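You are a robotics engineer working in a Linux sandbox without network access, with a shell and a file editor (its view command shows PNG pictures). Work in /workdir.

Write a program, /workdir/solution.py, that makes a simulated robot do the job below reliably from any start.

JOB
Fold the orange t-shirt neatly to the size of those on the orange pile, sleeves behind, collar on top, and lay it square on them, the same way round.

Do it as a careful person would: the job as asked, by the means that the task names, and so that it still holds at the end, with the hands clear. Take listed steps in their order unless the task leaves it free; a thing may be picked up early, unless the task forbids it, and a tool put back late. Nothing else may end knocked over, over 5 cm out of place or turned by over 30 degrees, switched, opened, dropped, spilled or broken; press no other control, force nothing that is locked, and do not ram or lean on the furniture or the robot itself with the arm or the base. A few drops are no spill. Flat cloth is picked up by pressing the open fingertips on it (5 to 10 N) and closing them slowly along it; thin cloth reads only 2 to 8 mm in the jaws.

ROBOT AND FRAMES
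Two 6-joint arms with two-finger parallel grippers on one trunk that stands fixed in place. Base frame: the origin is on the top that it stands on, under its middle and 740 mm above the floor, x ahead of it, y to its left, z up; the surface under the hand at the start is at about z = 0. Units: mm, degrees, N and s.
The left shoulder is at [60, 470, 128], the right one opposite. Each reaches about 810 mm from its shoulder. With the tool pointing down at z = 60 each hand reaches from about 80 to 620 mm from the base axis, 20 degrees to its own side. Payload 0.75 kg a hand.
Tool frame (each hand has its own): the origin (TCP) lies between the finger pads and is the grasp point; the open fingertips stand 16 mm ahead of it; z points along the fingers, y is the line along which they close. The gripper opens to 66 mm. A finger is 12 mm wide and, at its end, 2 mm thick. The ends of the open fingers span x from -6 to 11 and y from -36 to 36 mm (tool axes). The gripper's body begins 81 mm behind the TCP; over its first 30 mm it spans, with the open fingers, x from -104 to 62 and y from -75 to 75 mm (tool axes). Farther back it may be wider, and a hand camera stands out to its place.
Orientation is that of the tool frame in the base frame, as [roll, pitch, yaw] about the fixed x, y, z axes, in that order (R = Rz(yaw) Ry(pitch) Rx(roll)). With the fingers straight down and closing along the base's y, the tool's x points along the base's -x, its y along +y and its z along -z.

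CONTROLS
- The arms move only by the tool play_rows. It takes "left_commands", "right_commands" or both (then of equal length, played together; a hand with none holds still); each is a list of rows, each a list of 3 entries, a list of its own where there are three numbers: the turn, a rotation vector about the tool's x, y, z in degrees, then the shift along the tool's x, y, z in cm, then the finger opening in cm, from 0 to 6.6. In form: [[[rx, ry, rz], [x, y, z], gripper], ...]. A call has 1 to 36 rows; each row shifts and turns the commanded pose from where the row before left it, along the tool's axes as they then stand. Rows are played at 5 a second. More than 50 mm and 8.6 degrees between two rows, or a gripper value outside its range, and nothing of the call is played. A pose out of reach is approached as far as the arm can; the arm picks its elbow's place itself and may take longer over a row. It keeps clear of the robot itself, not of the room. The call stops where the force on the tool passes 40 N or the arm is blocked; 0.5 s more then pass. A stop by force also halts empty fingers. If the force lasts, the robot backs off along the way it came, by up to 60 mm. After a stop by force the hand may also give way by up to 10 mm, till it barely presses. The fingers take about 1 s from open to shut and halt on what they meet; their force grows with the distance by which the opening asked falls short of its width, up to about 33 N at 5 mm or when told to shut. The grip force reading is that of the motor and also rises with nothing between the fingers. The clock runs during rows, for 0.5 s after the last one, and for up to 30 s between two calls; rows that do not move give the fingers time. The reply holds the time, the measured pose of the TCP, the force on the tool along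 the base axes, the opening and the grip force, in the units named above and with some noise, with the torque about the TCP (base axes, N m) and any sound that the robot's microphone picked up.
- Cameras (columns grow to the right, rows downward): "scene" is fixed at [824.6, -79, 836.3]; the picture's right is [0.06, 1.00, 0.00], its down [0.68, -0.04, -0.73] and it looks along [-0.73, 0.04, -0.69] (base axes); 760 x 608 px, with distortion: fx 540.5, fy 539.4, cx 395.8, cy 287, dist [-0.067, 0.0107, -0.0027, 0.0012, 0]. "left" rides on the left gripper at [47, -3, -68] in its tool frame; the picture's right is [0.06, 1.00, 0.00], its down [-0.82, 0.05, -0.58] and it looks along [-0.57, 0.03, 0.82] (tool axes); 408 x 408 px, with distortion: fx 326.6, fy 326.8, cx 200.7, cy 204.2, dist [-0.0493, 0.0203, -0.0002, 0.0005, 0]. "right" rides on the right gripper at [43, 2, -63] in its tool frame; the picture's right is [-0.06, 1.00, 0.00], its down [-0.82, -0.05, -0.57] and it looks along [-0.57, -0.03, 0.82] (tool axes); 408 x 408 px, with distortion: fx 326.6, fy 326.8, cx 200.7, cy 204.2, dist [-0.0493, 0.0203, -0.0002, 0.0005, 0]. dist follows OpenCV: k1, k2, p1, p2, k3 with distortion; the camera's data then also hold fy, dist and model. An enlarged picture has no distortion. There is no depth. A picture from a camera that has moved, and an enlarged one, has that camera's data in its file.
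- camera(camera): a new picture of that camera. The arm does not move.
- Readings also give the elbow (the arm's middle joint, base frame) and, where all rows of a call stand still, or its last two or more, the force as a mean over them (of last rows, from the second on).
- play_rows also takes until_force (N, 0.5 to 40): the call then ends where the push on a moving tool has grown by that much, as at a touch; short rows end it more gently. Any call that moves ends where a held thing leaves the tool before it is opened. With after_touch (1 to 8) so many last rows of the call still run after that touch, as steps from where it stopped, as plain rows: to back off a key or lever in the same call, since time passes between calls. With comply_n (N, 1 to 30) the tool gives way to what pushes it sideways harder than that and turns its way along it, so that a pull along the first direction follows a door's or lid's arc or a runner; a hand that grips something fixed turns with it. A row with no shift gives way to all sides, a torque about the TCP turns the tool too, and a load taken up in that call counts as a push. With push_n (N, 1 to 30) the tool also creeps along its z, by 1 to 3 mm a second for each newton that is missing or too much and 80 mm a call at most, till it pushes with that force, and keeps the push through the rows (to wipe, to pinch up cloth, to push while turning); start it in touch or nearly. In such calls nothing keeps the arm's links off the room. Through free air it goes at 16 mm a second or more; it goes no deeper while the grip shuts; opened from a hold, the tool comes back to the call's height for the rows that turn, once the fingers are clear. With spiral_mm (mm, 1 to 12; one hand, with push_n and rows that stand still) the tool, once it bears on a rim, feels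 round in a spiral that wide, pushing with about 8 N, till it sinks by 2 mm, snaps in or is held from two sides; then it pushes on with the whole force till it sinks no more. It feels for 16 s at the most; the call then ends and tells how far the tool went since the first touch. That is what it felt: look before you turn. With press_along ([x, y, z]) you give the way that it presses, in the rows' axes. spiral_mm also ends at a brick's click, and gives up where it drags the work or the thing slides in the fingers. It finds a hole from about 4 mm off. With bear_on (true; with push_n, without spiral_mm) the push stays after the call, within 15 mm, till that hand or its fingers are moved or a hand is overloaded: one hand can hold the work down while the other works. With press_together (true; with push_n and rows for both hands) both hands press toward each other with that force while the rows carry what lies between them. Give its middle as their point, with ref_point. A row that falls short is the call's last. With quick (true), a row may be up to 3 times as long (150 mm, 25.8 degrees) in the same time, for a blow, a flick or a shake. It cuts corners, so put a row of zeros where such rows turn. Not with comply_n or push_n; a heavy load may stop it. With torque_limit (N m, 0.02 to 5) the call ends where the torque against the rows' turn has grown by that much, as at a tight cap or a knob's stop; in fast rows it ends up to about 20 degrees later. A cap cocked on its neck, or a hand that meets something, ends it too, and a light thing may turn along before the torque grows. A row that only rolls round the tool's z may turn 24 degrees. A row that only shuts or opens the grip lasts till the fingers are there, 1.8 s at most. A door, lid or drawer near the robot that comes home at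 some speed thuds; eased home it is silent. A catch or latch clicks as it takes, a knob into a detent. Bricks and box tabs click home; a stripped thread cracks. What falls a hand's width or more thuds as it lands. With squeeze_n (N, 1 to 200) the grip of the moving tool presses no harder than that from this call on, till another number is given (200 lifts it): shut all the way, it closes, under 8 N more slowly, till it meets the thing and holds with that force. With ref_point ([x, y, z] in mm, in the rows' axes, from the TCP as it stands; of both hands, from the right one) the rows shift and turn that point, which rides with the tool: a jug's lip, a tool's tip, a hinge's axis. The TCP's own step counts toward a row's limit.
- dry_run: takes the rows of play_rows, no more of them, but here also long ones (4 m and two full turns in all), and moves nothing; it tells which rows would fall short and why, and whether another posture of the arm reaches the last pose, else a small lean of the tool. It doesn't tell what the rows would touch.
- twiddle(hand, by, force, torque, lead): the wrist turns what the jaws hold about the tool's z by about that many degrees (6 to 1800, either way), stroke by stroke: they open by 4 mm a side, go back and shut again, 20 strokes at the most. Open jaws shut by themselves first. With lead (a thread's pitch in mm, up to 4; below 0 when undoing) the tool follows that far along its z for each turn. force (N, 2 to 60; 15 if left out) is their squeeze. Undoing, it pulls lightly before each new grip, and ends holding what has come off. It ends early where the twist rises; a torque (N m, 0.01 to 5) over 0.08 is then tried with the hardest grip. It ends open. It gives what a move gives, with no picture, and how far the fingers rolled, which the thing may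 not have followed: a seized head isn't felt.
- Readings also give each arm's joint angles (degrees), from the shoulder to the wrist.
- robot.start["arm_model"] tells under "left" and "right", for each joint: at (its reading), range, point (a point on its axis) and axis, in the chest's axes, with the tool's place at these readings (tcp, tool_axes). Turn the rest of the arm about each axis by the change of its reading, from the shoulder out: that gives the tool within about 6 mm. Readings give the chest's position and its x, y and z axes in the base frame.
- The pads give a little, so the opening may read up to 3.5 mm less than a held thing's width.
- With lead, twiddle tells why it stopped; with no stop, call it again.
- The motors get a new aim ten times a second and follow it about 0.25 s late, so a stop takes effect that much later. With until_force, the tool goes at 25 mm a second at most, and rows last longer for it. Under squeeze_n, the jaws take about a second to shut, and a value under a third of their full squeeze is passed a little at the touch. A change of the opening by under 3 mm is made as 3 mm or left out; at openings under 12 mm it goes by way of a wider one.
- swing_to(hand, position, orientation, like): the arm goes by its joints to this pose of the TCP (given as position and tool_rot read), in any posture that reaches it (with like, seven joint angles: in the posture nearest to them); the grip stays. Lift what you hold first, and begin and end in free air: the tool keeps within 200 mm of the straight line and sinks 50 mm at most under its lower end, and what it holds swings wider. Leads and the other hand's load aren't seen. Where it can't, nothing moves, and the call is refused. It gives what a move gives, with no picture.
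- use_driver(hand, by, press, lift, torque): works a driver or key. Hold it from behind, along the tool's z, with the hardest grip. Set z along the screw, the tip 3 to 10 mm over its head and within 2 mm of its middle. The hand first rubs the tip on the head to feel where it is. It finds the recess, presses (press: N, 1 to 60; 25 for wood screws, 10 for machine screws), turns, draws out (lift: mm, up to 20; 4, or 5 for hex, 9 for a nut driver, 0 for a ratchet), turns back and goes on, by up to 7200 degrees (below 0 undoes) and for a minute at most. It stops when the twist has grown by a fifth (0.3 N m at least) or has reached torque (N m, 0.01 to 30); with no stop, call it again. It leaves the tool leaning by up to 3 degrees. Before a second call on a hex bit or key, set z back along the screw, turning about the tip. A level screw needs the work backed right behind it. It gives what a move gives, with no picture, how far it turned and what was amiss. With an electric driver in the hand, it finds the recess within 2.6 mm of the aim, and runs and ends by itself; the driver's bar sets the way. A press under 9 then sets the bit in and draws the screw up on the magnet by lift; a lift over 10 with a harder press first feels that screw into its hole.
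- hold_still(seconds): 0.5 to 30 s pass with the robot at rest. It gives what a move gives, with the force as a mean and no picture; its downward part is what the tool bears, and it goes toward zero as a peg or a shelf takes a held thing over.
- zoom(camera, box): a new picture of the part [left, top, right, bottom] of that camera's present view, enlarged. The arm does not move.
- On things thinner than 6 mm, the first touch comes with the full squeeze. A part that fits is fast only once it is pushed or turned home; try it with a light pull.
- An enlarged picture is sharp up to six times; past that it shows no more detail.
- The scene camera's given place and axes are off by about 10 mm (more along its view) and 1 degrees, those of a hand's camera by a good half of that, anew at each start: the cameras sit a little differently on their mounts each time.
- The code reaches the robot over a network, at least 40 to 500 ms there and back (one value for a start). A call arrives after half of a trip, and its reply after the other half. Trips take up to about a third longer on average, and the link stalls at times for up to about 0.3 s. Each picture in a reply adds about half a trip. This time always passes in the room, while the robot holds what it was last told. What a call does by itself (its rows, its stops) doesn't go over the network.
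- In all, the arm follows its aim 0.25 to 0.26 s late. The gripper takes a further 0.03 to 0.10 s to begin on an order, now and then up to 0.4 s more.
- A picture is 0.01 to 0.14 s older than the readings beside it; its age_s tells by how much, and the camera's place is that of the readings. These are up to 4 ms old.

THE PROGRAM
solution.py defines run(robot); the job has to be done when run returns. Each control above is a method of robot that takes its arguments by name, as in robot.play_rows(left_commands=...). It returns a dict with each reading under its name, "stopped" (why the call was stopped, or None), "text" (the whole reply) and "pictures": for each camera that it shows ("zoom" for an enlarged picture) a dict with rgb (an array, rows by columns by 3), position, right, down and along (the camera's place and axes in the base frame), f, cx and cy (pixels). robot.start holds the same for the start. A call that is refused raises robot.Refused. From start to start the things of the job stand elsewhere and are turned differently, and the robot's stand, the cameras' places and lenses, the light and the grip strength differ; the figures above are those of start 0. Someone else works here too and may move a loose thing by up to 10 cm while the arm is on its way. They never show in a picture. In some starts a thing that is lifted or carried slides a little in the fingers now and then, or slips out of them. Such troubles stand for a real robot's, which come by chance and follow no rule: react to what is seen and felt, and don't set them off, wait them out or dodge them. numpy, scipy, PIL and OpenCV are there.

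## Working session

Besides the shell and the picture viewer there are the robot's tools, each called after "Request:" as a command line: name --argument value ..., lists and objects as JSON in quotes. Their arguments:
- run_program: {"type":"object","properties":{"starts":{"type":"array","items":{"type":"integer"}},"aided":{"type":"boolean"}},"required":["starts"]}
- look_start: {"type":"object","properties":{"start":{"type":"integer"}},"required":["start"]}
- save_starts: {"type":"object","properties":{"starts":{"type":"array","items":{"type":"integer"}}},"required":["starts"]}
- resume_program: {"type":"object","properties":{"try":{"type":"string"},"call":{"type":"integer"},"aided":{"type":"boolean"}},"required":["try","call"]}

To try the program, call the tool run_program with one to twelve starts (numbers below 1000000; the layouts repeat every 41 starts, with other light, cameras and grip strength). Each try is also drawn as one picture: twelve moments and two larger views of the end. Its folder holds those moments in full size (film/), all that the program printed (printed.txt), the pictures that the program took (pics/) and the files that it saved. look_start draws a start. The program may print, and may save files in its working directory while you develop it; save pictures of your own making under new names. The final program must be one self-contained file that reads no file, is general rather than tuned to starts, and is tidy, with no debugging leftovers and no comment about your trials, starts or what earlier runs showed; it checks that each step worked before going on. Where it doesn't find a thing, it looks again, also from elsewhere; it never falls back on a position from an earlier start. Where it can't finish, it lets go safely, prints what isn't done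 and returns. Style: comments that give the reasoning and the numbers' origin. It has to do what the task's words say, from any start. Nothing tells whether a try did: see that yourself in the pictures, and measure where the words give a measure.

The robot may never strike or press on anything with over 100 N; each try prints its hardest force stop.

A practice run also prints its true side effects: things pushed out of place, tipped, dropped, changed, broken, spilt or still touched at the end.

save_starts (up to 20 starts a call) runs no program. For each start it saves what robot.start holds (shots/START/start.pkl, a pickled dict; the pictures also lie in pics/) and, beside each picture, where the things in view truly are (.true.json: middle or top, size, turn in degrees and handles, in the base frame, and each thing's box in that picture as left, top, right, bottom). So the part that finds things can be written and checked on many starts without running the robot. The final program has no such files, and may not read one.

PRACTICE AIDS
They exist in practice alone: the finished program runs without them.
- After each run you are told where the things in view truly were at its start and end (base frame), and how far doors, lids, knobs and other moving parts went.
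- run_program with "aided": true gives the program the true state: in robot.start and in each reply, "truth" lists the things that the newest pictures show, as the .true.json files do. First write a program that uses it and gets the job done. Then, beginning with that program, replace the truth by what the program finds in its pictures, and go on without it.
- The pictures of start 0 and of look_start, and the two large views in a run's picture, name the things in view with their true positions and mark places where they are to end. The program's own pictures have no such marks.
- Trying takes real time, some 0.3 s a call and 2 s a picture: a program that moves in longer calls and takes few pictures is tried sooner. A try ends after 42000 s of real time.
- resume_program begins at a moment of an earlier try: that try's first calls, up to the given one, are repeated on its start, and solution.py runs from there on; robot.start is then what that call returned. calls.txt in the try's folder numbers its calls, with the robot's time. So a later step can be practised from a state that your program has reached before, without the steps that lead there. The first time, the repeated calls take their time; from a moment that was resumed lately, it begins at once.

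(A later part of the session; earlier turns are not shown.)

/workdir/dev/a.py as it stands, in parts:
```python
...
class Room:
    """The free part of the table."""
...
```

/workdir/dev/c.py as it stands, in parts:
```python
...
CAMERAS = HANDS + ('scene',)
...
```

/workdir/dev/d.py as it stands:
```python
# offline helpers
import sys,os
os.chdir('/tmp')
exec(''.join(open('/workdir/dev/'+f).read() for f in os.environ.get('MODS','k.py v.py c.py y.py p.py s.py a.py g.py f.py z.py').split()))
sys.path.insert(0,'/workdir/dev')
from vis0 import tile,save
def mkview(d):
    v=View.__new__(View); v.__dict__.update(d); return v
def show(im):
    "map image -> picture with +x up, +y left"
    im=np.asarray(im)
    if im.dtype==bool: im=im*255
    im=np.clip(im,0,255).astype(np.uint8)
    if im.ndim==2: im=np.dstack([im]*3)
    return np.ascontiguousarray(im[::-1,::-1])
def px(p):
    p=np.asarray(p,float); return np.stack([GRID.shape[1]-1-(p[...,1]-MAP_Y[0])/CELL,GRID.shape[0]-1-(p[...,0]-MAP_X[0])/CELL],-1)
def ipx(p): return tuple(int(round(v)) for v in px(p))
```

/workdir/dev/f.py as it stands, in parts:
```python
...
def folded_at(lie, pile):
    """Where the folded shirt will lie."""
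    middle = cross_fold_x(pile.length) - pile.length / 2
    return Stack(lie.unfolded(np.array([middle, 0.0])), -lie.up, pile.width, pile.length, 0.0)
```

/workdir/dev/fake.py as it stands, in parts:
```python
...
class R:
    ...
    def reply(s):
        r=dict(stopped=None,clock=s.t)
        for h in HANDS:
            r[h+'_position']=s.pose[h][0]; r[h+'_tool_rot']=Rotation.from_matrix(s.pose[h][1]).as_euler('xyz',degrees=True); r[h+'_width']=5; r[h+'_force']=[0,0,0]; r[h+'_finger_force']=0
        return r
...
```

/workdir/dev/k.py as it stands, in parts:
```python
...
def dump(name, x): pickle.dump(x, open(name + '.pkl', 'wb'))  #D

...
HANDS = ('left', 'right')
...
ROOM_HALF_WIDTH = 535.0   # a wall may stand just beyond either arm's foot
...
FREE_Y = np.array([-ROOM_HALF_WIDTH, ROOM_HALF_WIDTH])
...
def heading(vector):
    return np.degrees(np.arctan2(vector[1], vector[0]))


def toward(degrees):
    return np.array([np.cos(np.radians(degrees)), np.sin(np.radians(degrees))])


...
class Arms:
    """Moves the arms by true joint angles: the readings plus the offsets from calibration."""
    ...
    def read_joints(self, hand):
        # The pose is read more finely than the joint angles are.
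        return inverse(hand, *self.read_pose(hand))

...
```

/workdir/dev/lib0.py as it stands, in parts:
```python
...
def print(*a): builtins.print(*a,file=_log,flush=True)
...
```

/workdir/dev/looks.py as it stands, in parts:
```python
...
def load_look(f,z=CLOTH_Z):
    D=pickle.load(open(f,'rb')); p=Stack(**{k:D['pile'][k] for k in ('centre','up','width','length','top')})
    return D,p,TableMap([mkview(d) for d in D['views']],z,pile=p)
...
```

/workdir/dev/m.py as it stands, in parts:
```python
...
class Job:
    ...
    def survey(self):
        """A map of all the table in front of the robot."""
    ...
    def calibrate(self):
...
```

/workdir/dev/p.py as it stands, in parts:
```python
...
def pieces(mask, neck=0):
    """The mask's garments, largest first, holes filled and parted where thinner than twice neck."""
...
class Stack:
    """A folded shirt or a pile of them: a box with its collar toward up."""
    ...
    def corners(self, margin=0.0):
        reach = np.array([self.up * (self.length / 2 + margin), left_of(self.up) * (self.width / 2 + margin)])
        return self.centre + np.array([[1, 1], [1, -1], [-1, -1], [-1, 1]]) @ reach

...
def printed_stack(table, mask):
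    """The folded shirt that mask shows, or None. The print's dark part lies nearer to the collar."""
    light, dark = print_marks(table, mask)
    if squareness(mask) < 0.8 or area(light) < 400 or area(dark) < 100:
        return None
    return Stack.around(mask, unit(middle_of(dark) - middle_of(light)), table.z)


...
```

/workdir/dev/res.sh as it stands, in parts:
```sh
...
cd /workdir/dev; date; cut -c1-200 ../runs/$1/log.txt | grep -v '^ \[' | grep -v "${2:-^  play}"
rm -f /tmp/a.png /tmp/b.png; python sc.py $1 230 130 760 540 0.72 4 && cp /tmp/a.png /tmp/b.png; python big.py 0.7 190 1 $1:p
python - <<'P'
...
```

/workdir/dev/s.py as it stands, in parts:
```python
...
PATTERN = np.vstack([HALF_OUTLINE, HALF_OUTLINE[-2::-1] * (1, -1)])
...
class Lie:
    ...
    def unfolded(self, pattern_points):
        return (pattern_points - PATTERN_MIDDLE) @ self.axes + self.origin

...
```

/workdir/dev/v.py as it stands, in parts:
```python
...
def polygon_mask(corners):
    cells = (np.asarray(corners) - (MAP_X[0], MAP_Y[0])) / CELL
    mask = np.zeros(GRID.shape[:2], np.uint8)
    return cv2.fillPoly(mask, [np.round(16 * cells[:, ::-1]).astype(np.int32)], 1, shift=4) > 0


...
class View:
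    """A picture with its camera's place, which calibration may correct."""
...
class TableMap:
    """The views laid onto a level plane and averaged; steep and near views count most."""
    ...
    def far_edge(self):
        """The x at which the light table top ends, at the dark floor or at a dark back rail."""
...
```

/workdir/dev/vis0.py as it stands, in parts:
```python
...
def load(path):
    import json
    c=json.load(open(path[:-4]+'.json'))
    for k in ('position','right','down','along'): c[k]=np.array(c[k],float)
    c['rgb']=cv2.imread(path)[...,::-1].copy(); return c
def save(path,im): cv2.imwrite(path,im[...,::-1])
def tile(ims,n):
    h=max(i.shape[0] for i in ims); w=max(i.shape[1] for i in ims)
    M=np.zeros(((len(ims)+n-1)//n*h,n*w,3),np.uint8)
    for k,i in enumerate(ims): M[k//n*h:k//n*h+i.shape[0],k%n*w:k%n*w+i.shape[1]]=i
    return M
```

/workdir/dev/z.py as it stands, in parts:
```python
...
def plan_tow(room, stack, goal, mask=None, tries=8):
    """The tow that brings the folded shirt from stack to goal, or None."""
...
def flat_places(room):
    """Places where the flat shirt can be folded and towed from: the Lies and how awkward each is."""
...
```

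View /workdir/start0/pics/000_scene.png

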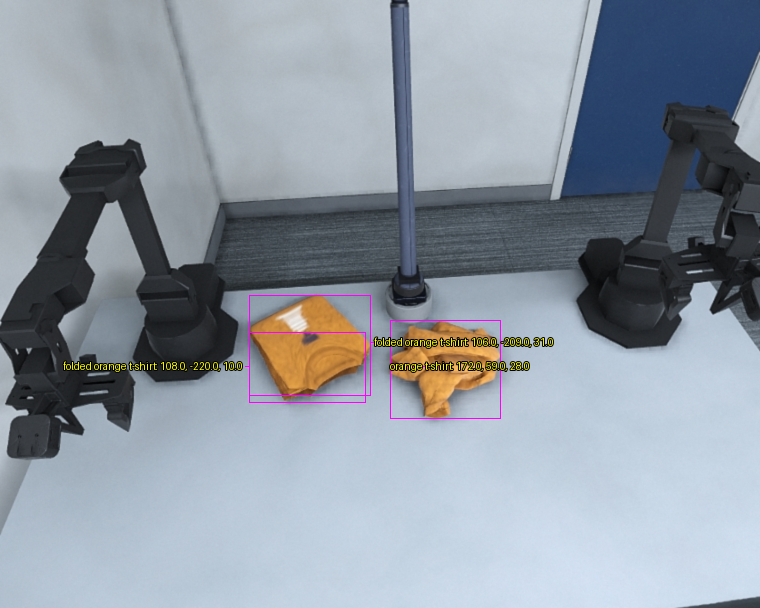

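```bash
cd /workdir/dev; cat > lay.py <<'E'
exec(open('/workdir/dev/d.py').read())
import json,glob
out={}
for s in range(41):
    try: S=pickle.load(open(f'/workdir/shots/{s}/start.pkl','rb'))
    except Exception as e: continue
    class F: start=S
    arms=Arms(F); rd={h:arms.read_joints(h) for h in HANDS}
    vs=[View(S['pictures'][c],c,rd) for c in CAMERAS]
    e=TableMap(vs,z=0.0).far_edge()
    T=[]
    for f in glob.glob(f'/workdir/shots/{s}/pics/*.true.json'):
        j=json.load(open(f)); T+= j if isinstance(j,list) else j.get('things',j.get('truth',[]))
    if s==0: print(T[:3])
    out[s]=(e,T)
    print(s,e,[(t.get('name'),t.get('middle') or t.get('top')) for t in T][:3])
pickle.dump(out,open('/workdir/dev/lay.pkl','wb'))
E
python lay.py 2>&1 | cut -c1-400
```

```text
[{'name': 'orange t-shirt', 'centre': [172.0, 59.0, 28.0], 'corners': [[285.0, 2.0, 7.0], [184.0, 158.0, 38.0], [87.0, 143.0, 13.0], [149.0, -51.0, 11.0]], 'top_z': 73.0, 'own_corners': [[111.0, 81.0, 2.0], [133.0, -8.0, 2.0], [161.0, -37.0, 1.0], [134.0, 144.0, 1.0]], 'lies_open': 0.2, 'neck': [270.0, 31.0, 2.0], 'box': [390, 320, 500, 418]}, {'name': 'folded orange t-shirt', 'centre': [106.0, -2
0 646.0 [('orange t-shirt', None), ('folded orange t-shirt', None), ('folded orange t-shirt', None)]
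1 292.0 [('orange t-shirt', None), ('folded orange t-shirt', None), ('folded orange t-shirt', None)]
2 590.0 [('orange t-shirt', None), ('folded orange t-shirt', None), ('folded orange t-shirt', None)]
3 602.0 [('orange t-shirt', None), ('folded orange t-shirt', None), ('folded orange t-shirt', None)]
4 582.0 [('orange t-shirt', None), ('folded orange t-shirt', None), ('folded orange t-shirt', None)]
5 560.0 [('orange t-shirt', None), ('folded orange t-shirt', None), ('folded orange t-shirt', None)]
6 650.0 [('orange t-shirt', None), ('folded orange t-shirt', None), ('folded orange t-shirt', None)]
7 622.0 [('orange t-shirt', None), ('folded orange t-shirt', None), ('folded orange t-shirt', None)]
8 480.0 [('orange t-shirt', None), ('folded orange t-shirt', None), ('folded orange t-shirt', None)]
9 578.0 [('orange t-shirt', None), ('folded orange t-shirt', None), ('folded orange t-shirt', None)]
10 518.0 [('orange t-shirt', None), ('orange t-shirt', None), ('orange t-shirt', None)]
11 594.0 [('orange t-shirt', None), ('folded orange t-shirt', None), ('folded orange t-shirt', None)]
12 646.0 [('orange t-shirt', None), ('folded orange t-shirt', None), ('folded orange t-shirt', None)]
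13 574.0 [('orange t-shirt', None), ('folded orange t-shirt', None), ('folded orange t-shirt', None)]
14 466.0 [('orange t-shirt', None), ('folded orange t-shirt', None), ('folded orange t-shirt', None)]
15 628.0 [('orange t-shirt', None), ('orange t-shirt', None), ('orange t-shirt', None)]
16 280.0 [('orange t-shirt', None), ('folded orange t-shirt', None), ('folded orange t-shirt', None)]
17 618.0 [('orange t-shirt', None), ('folded orange t-shirt', None), ('folded orange t-shirt', None)]
18 298.0 [('orange t-shirt', None), ('folded orange t-shirt', None), ('folded orange t-shirt', None)]
19 686.0 [('orange t-shirt', None), ('folded orange t-shirt', None), ('folded orange t-shirt', None)]
20 562.0 [('orange t-shirt', None), ('folded orange t-shirt', None), ('folded orange t-shirt', None)]
21 588.0 [('orange t-shirt', None), ('folded orange t-shirt', None), ('folded orange t-shirt', None)]
22 422.0 [('orange t-shirt', None), ('folded orange t-shirt', None), ('folded orange t-shirt', None)]
23 None [('orange t-shirt', None), ('folded orange t-shirt', None), ('folded orange t-shirt', None)]
24 284.0 [('orange t-shirt', None), ('orange t-shirt', None), ('orange t-shirt', None)]
25 692.0 [('orange t-shirt', None), ('folded orange t-shirt', None), ('folded orange t-shirt', None)]
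26 664.0 [('orange t-shirt', None), ('orange t-shirt', None), ('orange t-shirt', None)]
27 650.0 [('orange t-shirt', None), ('folded orange t-shirt', None), ('folded orange t-shirt', None)]
28 570.0 [('orange t-shirt', None), ('orange t-shirt', None), ('orange t-shirt', None)]
29 None [('orange t-shirt', None), ('folded orange t-shirt', None), ('folded orange t-shirt', None)]
30 436.0 [('orange t-shirt', None), ('folded orange t-shirt', None), ('folded orange t-shirt', None)]
31 526.0 [('orange t-shirt', None), ('orange t-shirt', None), ('orange t-shirt', None)]
32 610.0 [('orange t-shirt', None), ('folded orange t-shirt', None), ('folded orange t-shirt', None)]
33 614.0 [('orange t-shirt', None), ('folded orange t-shirt', None), ('folded orange t-shirt', None)]
34 660.0 [('orange t-shirt', None), ('folded orange t-shirt', None), ('folded orange t-shirt', None)]
35 632.0 [('orange t-shirt', None), ('folded orange t-shirt', None), ('folded orange t-shirt', None)]
36 604.0 [('orange t-shirt', None), ('folded orange t-shirt', None), ('folded orange t-shirt', None)]
37 590.0 [('orange t-shirt', None), ('folded orange t-shirt', None), ('folded orange t-shirt', None)]
38 626.0 [('orange t-shirt', None), ('folded orange t-shirt', None), ('folded orange t-shirt', None)]
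39 616.0 [('orange t-shirt', None), ('folded orange t-shirt', None), ('folded orange t-shirt', None)]
```

```bash
cd /workdir/dev; cat > e10.py <<'E'


def run(robot):
    job = Job(robot)
    table = job.survey()
    dump('views', dict(views=[v.__dict__ for v in table.views], truth=job.arms.reply.get('truth')))
    shirt = job.calibrate()
    dump('layout', dict(pile=job.pile.__dict__, edge=job.far_edge, shirt=shirt))
E
./build.sh k.py v.py c.py y.py p.py s.py a.py g.py f.py z.py m.py e10.py
cat > layouts.py <<'E'
PILES={0:(106,-209,-59),1:(314,391,84),2:(310,346,61),3:(304,364,63),4:(396,338,90),5:(225,249,93),6:(161,-274,-107),7:(172,-184,-78),8:(309,410,102),9:(421,399,97),11:(316,475,63),12:(191,-237,-120),13:(408,428,95),14:(243,215,87),16:(375,286,85),17:(305,309,116),18:(330,406,88),19:(148,-205,-62),20:(329,546,77),21:(373,440,87),22:(264,105,78),23:(247,206,63),25:(146,-199,-92),27:(215,-248,-78),29:(415,465,92),30:(246,280,118),32:(322,357,68),33:(180,-186,-78),34:(179,-252,-110),35:(207,-169,-59),36:(422,390,94),37:(332,338,87),38:(177,-272,-119),39:(222,-189,-73)}
EDGES={0:634,1:597,2:585,3:602,4:582,5:560,6:640,7:622,8:492,9:578,11:590,12:640,13:574,14:466,16:590,17:590,18:594,19:674,20:562,21:590,22:430,23:450,25:690,27:650,29:590,30:438,32:610,33:675,34:660,35:632,36:604,37:590,38:626,39:616}
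def room_of(s):
    x,y,a=PILES[s]; FREE_Y[:]=[-ROOM_HALF_WIDTH,ROOM_HALF_WIDTH]
    return Room(Stack(np.array([x,y],float),toward(a+90.),186.,226.,42.),EDGES[s])
E
cat > t8.py <<'E'
exec(open('/workdir/dev/d.py').read()); exec(open('/workdir/dev/layouts.py').read())
ims=[]
for s in [int(a) for a in sys.argv[1:]] or PILES:
    room=room_of(s); t=time.time(); L=flat_places(room); t1=time.time()-t
    im=show(np.clip(room.clearance,0,1)*120+100)
    cv2.polylines(im,[px(room.pile.corners()).astype(np.int32)],True,(255,120,0),2); cv2.line(im,ipx(room.pile.centre),ipx(room.pile.centre+100*room.pile.up),(255,120,0),2)
    c,lie=L[0]
    cv2.polylines(im,[px(lie.unfolded(PATTERN)).astype(np.int32)],True,(0,0,255),2)
    st=folded_at(lie,room.pile); cv2.polylines(im,[px(st.corners()).astype(np.int32)],True,(0,160,0),2)
    t=time.time(); tow=plan_tow(room,st,room.pile); t2=time.time()-t
    if tow:
        (h,w),=tow.ways.items(); cv2.polylines(im,[px(w[:,:2]).astype(np.int32)],False,(255,0,0),2)
    txt=f'{s}: {c:.0f} '+(f'{h[0]} lead {tow.lead:.0f} {tow.strain:.1f}' if tow else 'NO TOW')
    print(txt,lie.origin,lie.angle,'%.1f %.1f'%(t1,t2),flush=True)
    im=cv2.resize(im[20:450,40:680],None,fx=.42,fy=.42,interpolation=cv2.INTER_AREA); cv2.putText(im,txt,(3,12),0,.45,(0,0,0),1); ims.append(im)
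save('/tmp/a.png',tile(ims,6))
E
nohup python t8.py > /tmp/t8.log 2>&1 &
sleep 20; cat /tmp/t8.log
```

```text
1536 ../solution.py
0: 44 r lead 200 0.9 [330. 100.] 140.0 1.3 0.1
1: 3 l lead 260 0.6 [330. -20.] 0.0 1.3 0.0
2: 5 l lead 280 0.3 [310. -40.] 0.0 1.3 0.0
3: 5 l lead 280 0.3 [310. -40.] 0.0 1.4 0.0
4: 6 l lead 240 0.3 [310. -40.] 0.0 1.3 0.0
5: 4 NO TOW [330. -40.] 0.0 1.4 0.1
6: 61 NO TOW [310.  40.] 0.0 1.3 0.0
7: 45 r lead 210 0.4 [310. 100.] 150.0 1.3 0.2
8: 27 l lead 220 0.6 [150.  40.] 0.0 1.3 0.0
9: 6 l lead 230 0.6 [310.  40.] 0.0 1.3 0.0
11: 4 l lead 280 0.5 [310. -40.] 0.0 1.2 0.0
12: 33 NO TOW [310.  80.] 140.0 1.3 0.2
13: 7 l lead 240 0.8 [310. -40.] 0.0 1.3 0.0
```

Request:
run_program --starts '[10,15,24,26,28,31,23,29,16,20,5,14]' --aided true

```text
start 10: the program ran to its end; ended at 197 s after 112 calls; force stops 0; side effects: none; picture: runs/018_start10/film.png
truly, at the start (base frame, mm): orange t-shirt middle [334.0, -87.0, 28.0], its own corners (two of the hem, then the upper outer ends) [[392.0, -117.0, 2.0], [381.0, -26.0, 2.0], [357.0, 7.0, 1.0], [361.0, -176.0, 1.0]], the middle of its top edge [240.0, -47.0, 2.0], 21% lying open
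truly, at the end (base frame, mm): orange t-shirt middle [334.0, -87.0, 28.0], its own corners (two of the hem, then the upper outer ends) [[392.0, -117.0, 2.0], [381.0, -26.0, 2.0], [357.0, 7.0, 1.0], [361.0, -176.0, 1.0]], the middle of its top edge [240.0, -47.0, 2.0], 21% lying open

start 15: the program ran to its end; ended at 192 s after 112 calls; force stops 0; side effects: none; picture: runs/018_start15/film.png
truly, at the start (base frame, mm): orange t-shirt middle [318.0, 55.0, 28.0], its own corners (two of the hem, then the upper outer ends) [[380.0, 35.0, 2.0], [355.0, 123.0, 2.0], [325.0, 151.0, 1.0], [359.0, -29.0, 1.0]], the middle of its top edge [219.0, 79.0, 2.0], 20% lying open
truly, at the end (base frame, mm): orange t-shirt middle [318.0, 55.0, 28.0], its own corners (two of the hem, then the upper outer ends) [[380.0, 35.0, 2.0], [355.0, 123.0, 2.0], [325.0, 151.0, 1.0], [359.0, -29.0, 1.0]], the middle of its top edge [219.0, 79.0, 2.0], 20% lying open; folded orange t-shirt middle [364.0, 445.0, 31.0], turned 90.0 degrees; folded orange t-shirt middle [365.0, 455.0, 10.0], turned 87.0 degrees

start 24: the program ran to its end; ended at 167 s after 113 calls; force stops 0; side effects: none; picture: runs/018_start24/film.png
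truly, at the start (base frame, mm): orange t-shirt middle [87.0, -208.0, 28.0], its own corners (two of the hem, then the upper outer ends) [[152.0, -220.0, 2.0], [115.0, -136.0, 2.0], [82.0, -112.0, 1.0], [139.0, -286.0, 1.0]], the middle of its top edge [-14.0, -198.0, 2.0], 20% lying open
truly, at the end (base frame, mm): orange t-shirt middle [87.0, -208.0, 28.0], its own corners (two of the hem, then the upper outer ends) [[152.0, -220.0, 2.0], [115.0, -136.0, 2.0], [82.0, -112.0, 1.0], [139.0, -286.0, 1.0]], the middle of its top edge [-14.0, -198.0, 2.0], 20% lying open; folded orange t-shirt middle [33.0, 215.0, 31.0], turned 119.0 degrees; folded orange t-shirt middle [31.0, 226.0, 10.0], turned 116.0 degrees

start 26: the program ran to its end; ended at 218 s after 113 calls; force stops 0; side effects: none; picture: runs/018_start26/film.png
truly, at the start (base frame, mm): orange t-shirt middle [75.0, 187.0, 28.0], its own corners (two of the hem, then the upper outer ends) [[10.0, 196.0, 2.0], [50.0, 114.0, 2.0], [83.0, 91.0, 1.0], [20.0, 263.0, 1.0]], the middle of its top edge [176.0, 179.0, 2.0], 20% lying open
truly, at the end (base frame, mm): orange t-shirt middle [75.0, 187.0, 28.0], its own corners (two of the hem, then the upper outer ends) [[10.0, 196.0, 2.0], [50.0, 114.0, 2.0], [83.0, 91.0, 1.0], [20.0, 263.0, 1.0]], the middle of its top edge [176.0, 179.0, 2.0], 20% lying open; folded orange t-shirt middle [230.0, -66.0, 31.0], turned -63.0 degrees

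start 28: the program ran to its end; ended at 160 s after 113 calls; force stops 0; side effects: none; picture: runs/018_start28/film.png
truly, at the start (base frame, mm): orange t-shirt middle [407.0, -54.0, 28.0], its own corners (two of the hem, then the upper outer ends) [[472.0, -45.0, 2.0], [410.0, 24.0, 2.0], [371.0, 36.0, 1.0], [480.0, -111.0, 1.0]], the middle of its top edge [307.0, -75.0, 2.0], 20% lying open
truly, at the end (base frame, mm): orange t-shirt middle [407.0, -54.0, 28.0], its own corners (two of the hem, then the upper outer ends) [[472.0, -45.0, 2.0], [410.0, 24.0, 2.0], [371.0, 36.0, 1.0], [480.0, -111.0, 1.0]], the middle of its top edge [307.0, -75.0, 2.0], 20% lying open; folded orange t-shirt middle [291.0, 338.0, 31.0], turned 118.0 degrees; folded orange t-shirt middle [289.0, 349.0, 10.0], turned 115.0 degrees

start 31: the program ran to its end; ended at 179 s after 111 calls; force stops 0; side effects: none; picture: runs/018_start31/film.png
truly, at the start (base frame, mm): orange t-shirt middle [324.0, -24.0, 28.0], its own corners (two of the hem, then the upper outer ends) [[377.0, -63.0, 2.0], [381.0, 29.0, 2.0], [361.0, 65.0, 1.0], [337.0, -117.0, 1.0]], the middle of its top edge [237.0, 29.0, 2.0], 20% lying open
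truly, at the end (base frame, mm): orange t-shirt middle [324.0, -24.0, 28.0], its own corners (two of the hem, then the upper outer ends) [[377.0, -63.0, 2.0], [381.0, 29.0, 2.0], [361.0, 65.0, 1.0], [337.0, -117.0, 1.0]], the middle of its top edge [237.0, 29.0, 2.0], 20% lying open; folded orange t-shirt middle [319.0, 436.0, 31.0], turned 119.0 degrees; folded orange t-shirt middle [317.0, 447.0, 10.0], turned 117.0 degrees

start 23: the program ran to its end; ended at 196 s after 112 calls; force stops 0; side effects: none; picture: runs/018_start23/film.png
truly, at the start (base frame, mm): orange t-shirt middle [357.0, -285.0, 28.0], its own corners (two of the hem, then the upper outer ends) [[413.0, -319.0, 2.0], [407.0, -227.0, 2.0], [385.0, -193.0, 1.0], [379.0, -376.0, 1.0]], the middle of its top edge [265.0, -241.0, 2.0], 20% lying open; folded orange t-shirt middle [247.0, 206.0, 31.0], turned 63.0 degrees; folded orange t-shirt middle [254.0, 208.0, 10.0], turned 60.0 degrees
truly, at the end (base frame, mm): orange t-shirt middle [357.0, -285.0, 28.0], its own corners (two of the hem, then the upper outer ends) [[413.0, -319.0, 2.0], [407.0, -227.0, 2.0], [385.0, -193.0, 1.0], [379.0, -376.0, 1.0]], the middle of its top edge [265.0, -241.0, 2.0], 20% lying open; folded orange t-shirt middle [247.0, 206.0, 31.0], turned 63.0 degrees; folded orange t-shirt middle [254.0, 208.0, 10.0], turned 60.0 degrees

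start 29: the program ran to its end; ended at 178 s after 111 calls; force stops 0; side effects: none; picture: runs/018_start29/film.png
truly, at the start (base frame, mm): orange t-shirt middle [311.0, -15.0, 28.0], its own corners (two of the hem, then the upper outer ends) [[372.0, -41.0, 2.0], [354.0, 49.0, 2.0], [327.0, 80.0, 1.0], [345.0, -102.0, 1.0]], the middle of its top edge [215.0, 17.0, 2.0], 20% lying open; folded orange t-shirt middle [415.0, 465.0, 31.0], turned 92.0 degrees; folded orange t-shirt middle [415.0, 473.0, 10.0], turned 89.0 degrees
truly, at the end (base frame, mm): orange t-shirt middle [311.0, -15.0, 28.0], its own corners (two of the hem, then the upper outer ends) [[372.0, -41.0, 2.0], [354.0, 49.0, 2.0], [327.0, 80.0, 1.0], [345.0, -102.0, 1.0]], the middle of its top edge [215.0, 17.0, 2.0], 20% lying open; folded orange t-shirt middle [415.0, 465.0, 31.0], turned 92.0 degrees; folded orange t-shirt middle [415.0, 473.0, 10.0], turned 89.0 degrees

start 16: the program ran to its end; ended at 170 s after 112 calls; force stops 0; side effects: none; picture: runs/018_start16/film.png
truly, at the start (base frame, mm): orange t-shirt middle [300.0, -15.0, 28.0], its own corners (two of the hem, then the upper outer ends) [[352.0, -54.0, 2.0], [357.0, 37.0, 2.0], [339.0, 74.0, 1.0], [310.0, -107.0, 1.0]], the middle of its top edge [215.0, 41.0, 2.0], 21% lying open; folded orange t-shirt middle [375.0, 286.0, 31.0], turned 85.0 degrees; folded orange t-shirt middle [377.0, 299.0, 10.0], turned 82.0 degrees
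truly, at the end (base frame, mm): orange t-shirt middle [300.0, -15.0, 28.0], its own corners (two of the hem, then the upper outer ends) [[352.0, -54.0, 2.0], [357.0, 37.0, 2.0], [339.0, 74.0, 1.0], [310.0, -107.0, 1.0]], the middle of its top edge [215.0, 41.0, 2.0], 21% lying open; folded orange t-shirt middle [375.0, 286.0, 31.0], turned 85.0 degrees

start 20: the program ran to its end; ended at 165 s after 112 calls; force stops 0; side effects: none; picture: runs/018_start20/film.png
truly, at the start (base frame, mm): orange t-shirt middle [330.0, 115.0, 28.0], its own corners (two of the hem, then the upper outer ends) [[389.0, 86.0, 2.0], [377.0, 177.0, 2.0], [352.0, 209.0, 1.0], [358.0, 26.0, 1.0]], the middle of its top edge [236.0, 154.0, 2.0], 21% lying open; folded orange t-shirt middle [329.0, 546.0, 31.0], turned 77.0 degrees; folded orange t-shirt middle [333.0, 557.0, 10.0], turned 75.0 degrees
truly, at the end (base frame, mm): orange t-shirt middle [330.0, 115.0, 28.0], its own corners (two of the hem, then the upper outer ends) [[389.0, 86.0, 2.0], [377.0, 177.0, 2.0], [352.0, 209.0, 1.0], [358.0, 26.0, 1.0]], the middle of its top edge [236.0, 154.0, 2.0], 21% lying open; folded orange t-shirt middle [329.0, 546.0, 31.0], turned 77.0 degrees; folded orange t-shirt middle [333.0, 557.0, 10.0], turned 75.0 degrees

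start 5: the program ran to its end; ended at 188 s after 114 calls; force stops 0; side effects: none; picture: runs/018_start5/film.png
truly, at the start (base frame, mm): orange t-shirt middle [332.0, -153.0, 28.0], its own corners (two of the hem, then the upper outer ends) [[397.0, -155.0, 2.0], [348.0, -78.0, 2.0], [312.0, -59.0, 1.0], [395.0, -222.0, 1.0]], the middle of its top edge [230.0, -158.0, 2.0], 21% lying open; folded orange t-shirt middle [225.0, 249.0, 31.0], turned 93.0 degrees; folded orange t-shirt middle [224.0, 256.0, 10.0], turned 90.0 degrees
truly, at the end (base frame, mm): orange t-shirt middle [332.0, -153.0, 28.0], its own corners (two of the hem, then the upper outer ends) [[397.0, -155.0, 2.0], [348.0, -78.0, 2.0], [312.0, -59.0, 1.0], [395.0, -222.0, 1.0]], the middle of its top edge [230.0, -158.0, 2.0], 21% lying open; folded orange t-shirt middle [225.0, 249.0, 31.0], turned 93.0 degrees; folded orange t-shirt middle [224.0, 256.0, 10.0], turned 90.0 degrees

start 14: the program ran to its end; ended at 168 s after 112 calls; force stops 0; side effects: none; picture: runs/018_start14/film.png
truly, at the start (base frame, mm): orange t-shirt middle [252.0, -60.0, 28.0], its own corners (two of the hem, then the upper outer ends) [[312.0, -86.0, 2.0], [296.0, 4.0, 2.0], [270.0, 35.0, 1.0], [284.0, -147.0, 1.0]], the middle of its top edge [157.0, -25.0, 2.0], 20% lying open; folded orange t-shirt middle [243.0, 215.0, 31.0], turned 87.0 degrees; folded orange t-shirt middle [245.0, 226.0, 10.0], turned 84.0 degrees
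truly, at the end (base frame, mm): orange t-shirt middle [252.0, -60.0, 28.0], its own corners (two of the hem, then the upper outer ends) [[312.0, -86.0, 2.0], [296.0, 4.0, 2.0], [270.0, 35.0, 1.0], [284.0, -147.0, 1.0]], the middle of its top edge [157.0, -25.0, 2.0], 20% lying open; folded orange t-shirt middle [243.0, 215.0, 31.0], turned 87.0 degrees
```

```bash
cd /workdir/dev; cat /tmp/t8.log; for d in ../runs/018_*; do echo $d; grep -E '^(pile|calibrated)' $d/log.txt | cut -c1-170; done
```

```text
0: 44 r lead 200 0.9 [330. 100.] 140.0 1.3 0.1
1: 3 l lead 260 0.6 [330. -20.] 0.0 1.3 0.0
2: 5 l lead 280 0.3 [310. -40.] 0.0 1.3 0.0
3: 5 l lead 280 0.3 [310. -40.] 0.0 1.4 0.0
4: 6 l lead 240 0.3 [310. -40.] 0.0 1.3 0.0
5: 4 NO TOW [330. -40.] 0.0 1.4 0.1
6: 61 NO TOW [310.  40.] 0.0 1.3 0.0
7: 45 r lead 210 0.4 [310. 100.] 150.0 1.3 0.2
8: 27 l lead 220 0.6 [150.  40.] 0.0 1.3 0.0
9: 6 l lead 230 0.6 [310.  40.] 0.0 1.3 0.0
11: 4 l lead 280 0.5 [310. -40.] 0.0 1.2 0.0
12: 33 NO TOW [310.  80.] 140.0 1.3 0.2
13: 7 l lead 240 0.8 [310. -40.] 0.0 1.3 0.0
14: 51 NO TOW [190. -80.] 350.0 1.3 0.2
16: 7 l lead 250 0.2 [330. -80.] 10.0 1.4 0.0
17: 6 l lead 230 0.3 [330. -80.] 10.0 1.3 0.0
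18: 4 l lead 260 0.7 [330. -80.] 10.0 1.3 0.0
19: 45 r lead 200 0.8 [310.  80.] 140.0 1.3 0.2
20: 2 l lead 270 0.6 [310. -40.] 0.0 1.3 0.0
21: 4 l lead 250 0.7 [310. -40.] 0.0 1.3 0.0
22: 81 NO TOW [ 170. -120.] 340.0 1.3 0.3
23: 45 NO TOW [ 170. -100.] 340.0 1.3 0.2
25: 35 r lead 220 0.3 [330. 100.] 140.0 1.2 0.2
27: 61 NO TOW [350. 140.] 330.0 1.4 0.1
29: 6 l lead 250 0.8 [330. -80.] 10.0 2.2 0.0
30: 41 l lead 220 0.4 [190. -40.] 0.0 1.5 0.1
32: 4 l lead 270 0.2 [310. -40.] 0.0 1.3 0.1
33: 44 r lead 210 0.4 [350. 120.] 150.0 1.4 0.1
34: 61 NO TOW [330.  40.] 350.0 1.5 0.0
35: 51 r lead 200 0.6 [350. 120.] 150.0 2.0 0.1
36: 5 l lead 220 0.5 [310.  40.] 0.0 2.5 0.1
37: 4 l lead 250 0.2 [310. -40.] 0.0 2.0 0.1
38: 61 NO TOW [310.  40.] 0.0 1.9 0.0
39: 45 r lead 220 0.4 [270. 120.] 170.0 1.8 0.2
../runs/018_start10
calibrated 4341 0.39822655379030736 {'left': array([-0.1, -0.2,  0.3, -2. , -2.3, -6.4, -0.9, -0.3, -0.4, -1.7,  3.3, -6.1]), 'right': array([-0.1,  0.2,  0.3, -2. ,  0.5
pile {'centre': array([347.5, 398.4]), 'up': array([-0.9, -0.4]), 'width': np.float64(181.76582304736226), 'length': np.float64(216.62328042023069), 'top': 35.0} edge 540
../runs/018_start14
calibrated 4300 0.5437863571049899 {'left': array([-1.2,  0.3,  0.1,  3.5,  2.4, -0.5, -0.4,  0.4,  0.1,  2.4,  4.2, -3. ]), 'right': array([-1.4,  0.1,  0.3,  5.3,  1.6,
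pile {'centre': array([237.9, 219.7]), 'up': array([-1.,  0.]), 'width': np.float64(186.31214440513952), 'length': np.float64(223.141742047296), 'top': 35.0} edge 478.0
../runs/018_start15
calibrated 5027 0.5576305287632651 {'left': array([ 1.3,  0.1,  0.1, -2.7,  1.9, -1.8,  0.3, -0.4, -0.3,  1.7, -1.4,  4.8]), 'right': array([-0.3, -0. ,  0.1,  2.5, -0.5,
pile {'centre': array([361.7, 445.9]), 'up': array([-1., -0.]), 'width': np.float64(178.14277381795483), 'length': np.float64(226.12352424618445), 'top': 35.0} edge 584.0
../runs/018_start16
calibrated 7667 0.4559783361532649 {'left': array([-0.6,  0.1, -0.5, -0.4, -1.7, -0.3,  0. , -0.6, -0.4,  0.3,  1.5, -2.4]), 'right': array([-0.4,  0.2, -0.2, -0.9,  1.1,
pile {'centre': array([381.1, 285.4]), 'up': array([-1. ,  0.1]), 'width': np.float64(189.45920718696655), 'length': np.float64(219.8631828436597), 'top': 35.0} edge 540.
../runs/018_start20
calibrated 4497 0.6292740339028521 {'left': array([ 2.7,  0. , -0.4, -4.4,  2.4,  3.7, -0.1,  0.1,  0.2,  2.8, -1.6,  6.9]), 'right': array([-1. , -0.2,  0.3,  3.4, -0.5,
pile {'centre': array([324.2, 547.9]), 'up': array([-1. ,  0.2]), 'width': np.float64(180.51292089181493), 'length': np.float64(222.05026793591105), 'top': 35.0} edge 542
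../runs/018_start23
calibrated 3816 0.6689334200229435 {'left': array([ 0.7, -0.5,  0.6, -3.6, -1.6,  0.7,  0.5, -0.2, -0.1, -3.6,  1.4, -6.9]), 'right': array([-1.7, -0. , -0.1,  4.1,  1.4,
pile {'centre': array([250.9, 204.6]), 'up': array([-0.9,  0.4]), 'width': np.float64(179.71264525829545), 'length': np.float64(219.7042485683435), 'top': 35.0} edge 538.
../runs/018_start24
calibrated 3843 0.5218752940530618 {'left': array([ 0.2,  0. , -0.3,  0.2,  0.2, -0.9, -0. , -0.1, -0.1, -0.8, -6.3, -5.3]), 'right': array([ 0.6,  0.4, -0.2, -1.4, -0.8,
pile {'centre': array([ 41.1, 219. ]), 'up': array([-0.9, -0.5]), 'width': np.float64(180.58847655445277), 'length': np.float64(225.49600704356723), 'top': 35.0} edge 292
../runs/018_start26
calibrated 6495 0.677180409968018 {'left': array([-0.2,  0.2, -0.1,  1. ,  1.3,  3.6, -0.1, -0.3, -0.1, -3. , -3.6,  0.4]), 'right': array([ 1.2,  0.3, -0. , -3.4,  0.6, 
pile {'centre': array([223.2, -69.1]), 'up': array([0.9, 0.5]), 'width': np.float64(185.73315497215577), 'length': np.float64(218.3430402597723), 'top': 35.0} edge 632.0
../runs/018_start28
calibrated 3658 0.4727676314857491 {'left': array([-0.5, -0.5, -0.1,  0.9, -1.4, -5.2, -0. , -0.3, -0.3, -2.8,  1.3, -7. ]), 'right': array([ 0.3, -0.3, -0. , -1.4, -1. ,
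pile {'centre': array([297. , 340.5]), 'up': array([-0.9, -0.5]), 'width': np.float64(187.0170070618367), 'length': np.float64(221.54590978539494), 'top': 35.0} edge 596.
../runs/018_start29
calibrated 5269 0.3121899424382599 {'left': array([ 0.6,  0. , -0.2,  0.1,  1. ,  2.3,  0.2,  0.3,  0.4, -5.1,  1.9,  5. ]), 'right': array([ 1.5, -0.2,  0.1, -2.5, -2.3,
pile {'centre': array([414. , 469.5]), 'up': array([-1. , -0.1]), 'width': np.float64(178.76730288992343), 'length': np.float64(218.78076667283585), 'top': 35.0} edge 594
../runs/018_start31
calibrated 5052 0.5914300311801036 {'left': array([-0.4, -0.2, -0. ,  1.8,  0.1, -0.3, -0.4,  0. ,  0. , -0.5, -3.6, -8.8]), 'right': array([ 0.6, -0.1, -0.6, -0.7, -0.2,
pile {'centre': array([323.5, 442.9]), 'up': array([-0.9, -0.5]), 'width': np.float64(187.81158840636118), 'length': np.float64(226.93770316807166), 'top': 35.0} edge 542
../runs/018_start5
calibrated 5048 0.6152277271172896 {'left': array([ 0.2,  0.2, -0.1, -1.3, -0.8, -2.2,  0.2,  0.1, -0. ,  2.4, -4. ,  5.5]), 'right': array([ 0.8,  0.1, -0. , -3.3,  0.3,
pile {'centre': array([231.1, 253.2]), 'up': array([-1. , -0.1]), 'width': np.float64(189.42425173556254), 'length': np.float64(224.93681734016047), 'top': 35.0} edge 540
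```

View /tmp/a.png

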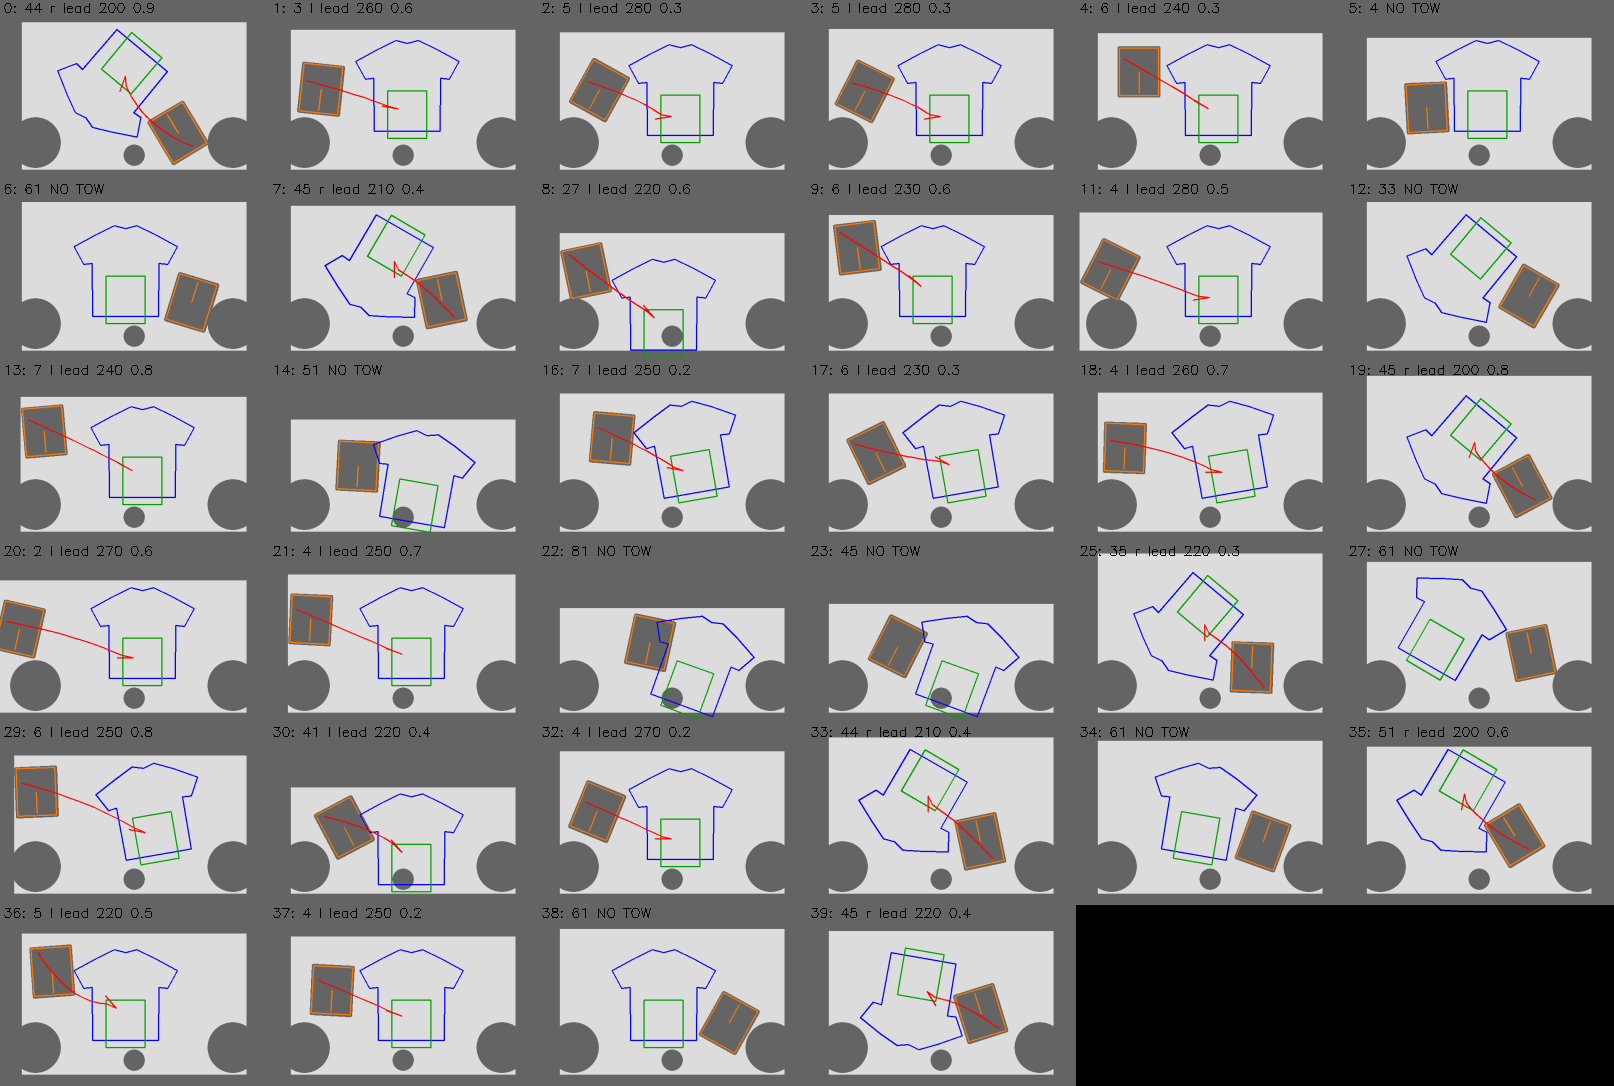

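```bash
cd /workdir/dev
cat >> layouts.py <<'E'
PILES.update({10:(347,398,114),15:(364,445,90),24:(33,215,119),26:(230,-66,-63),28:(291,338,118),31:(319,436,119)})
EDGES.update({10:540,15:584,24:292,26:632,28:596,31:542,14:478,16:540,20:542,23:538,29:594,5:540,22:440})
PILES=dict(sorted(PILES.items()))
E
cat > t9.py <<'E'
exec(open('/workdir/dev/looks.py').read().split("if __name__")[0])
D,p,T=load_look('/workdir/runs/014_start11/look05.pkl',15.)
m=pieces(T.orange&~polygon_mask(p.corners(14)))[0]
st=printed_stack(T,m); print(st.__dict__,heading(st.up),p.__dict__,D['edge'])
E
python t9.py; cat sc.py; python big.py 0.7 200 2 014_start11:5 017_start11:p
```

```text
{'centre': array([186. , -16.8]), 'up': array([-1.,  0.]), 'width': np.float64(205.73930064098198), 'length': np.float64(228.22880476191818), 'top': 15.0} 179.82961531179393 {'centre': array([316.5, 475.5]), 'up': array([-0.9,  0.4]), 'width': np.float64(178.9471984568383), 'length': np.float64(222.1264667003566), 'top': 35.0} 590.0
import sys,glob,cv2,numpy as np
sys.path.insert(0,'/workdir/dev')
from vis0 import tile,save
# sc.py RUN_startS l t r b scale cols nums...
d=sys.argv[1]; l,t,r,b=map(int,sys.argv[2:6]); s=float(sys.argv[6]); cols=int(sys.argv[7]); ims=[]
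fs=[f for n in sys.argv[8:] for f in glob.glob(f'/workdir/runs/{d}/pics/{int(n):03d}_*.png')] or sorted(glob.glob(f'/workdir/runs/{d}/pics/*scene.png'))
for f in fs:
    im=cv2.imread(f)[:,:,::-1]
    if 'scene' in f: im=im[t:b,l:r]
    im=cv2.resize(im,None,fx=s,fy=s,interpolation=cv2.INTER_CUBIC).copy(); cv2.putText(im,f.split('/')[-1][:-4],(3,14),0,.5,(255,0,0),1); ims.append(im)
save('/tmp/a.png',tile(ims,cols))
```

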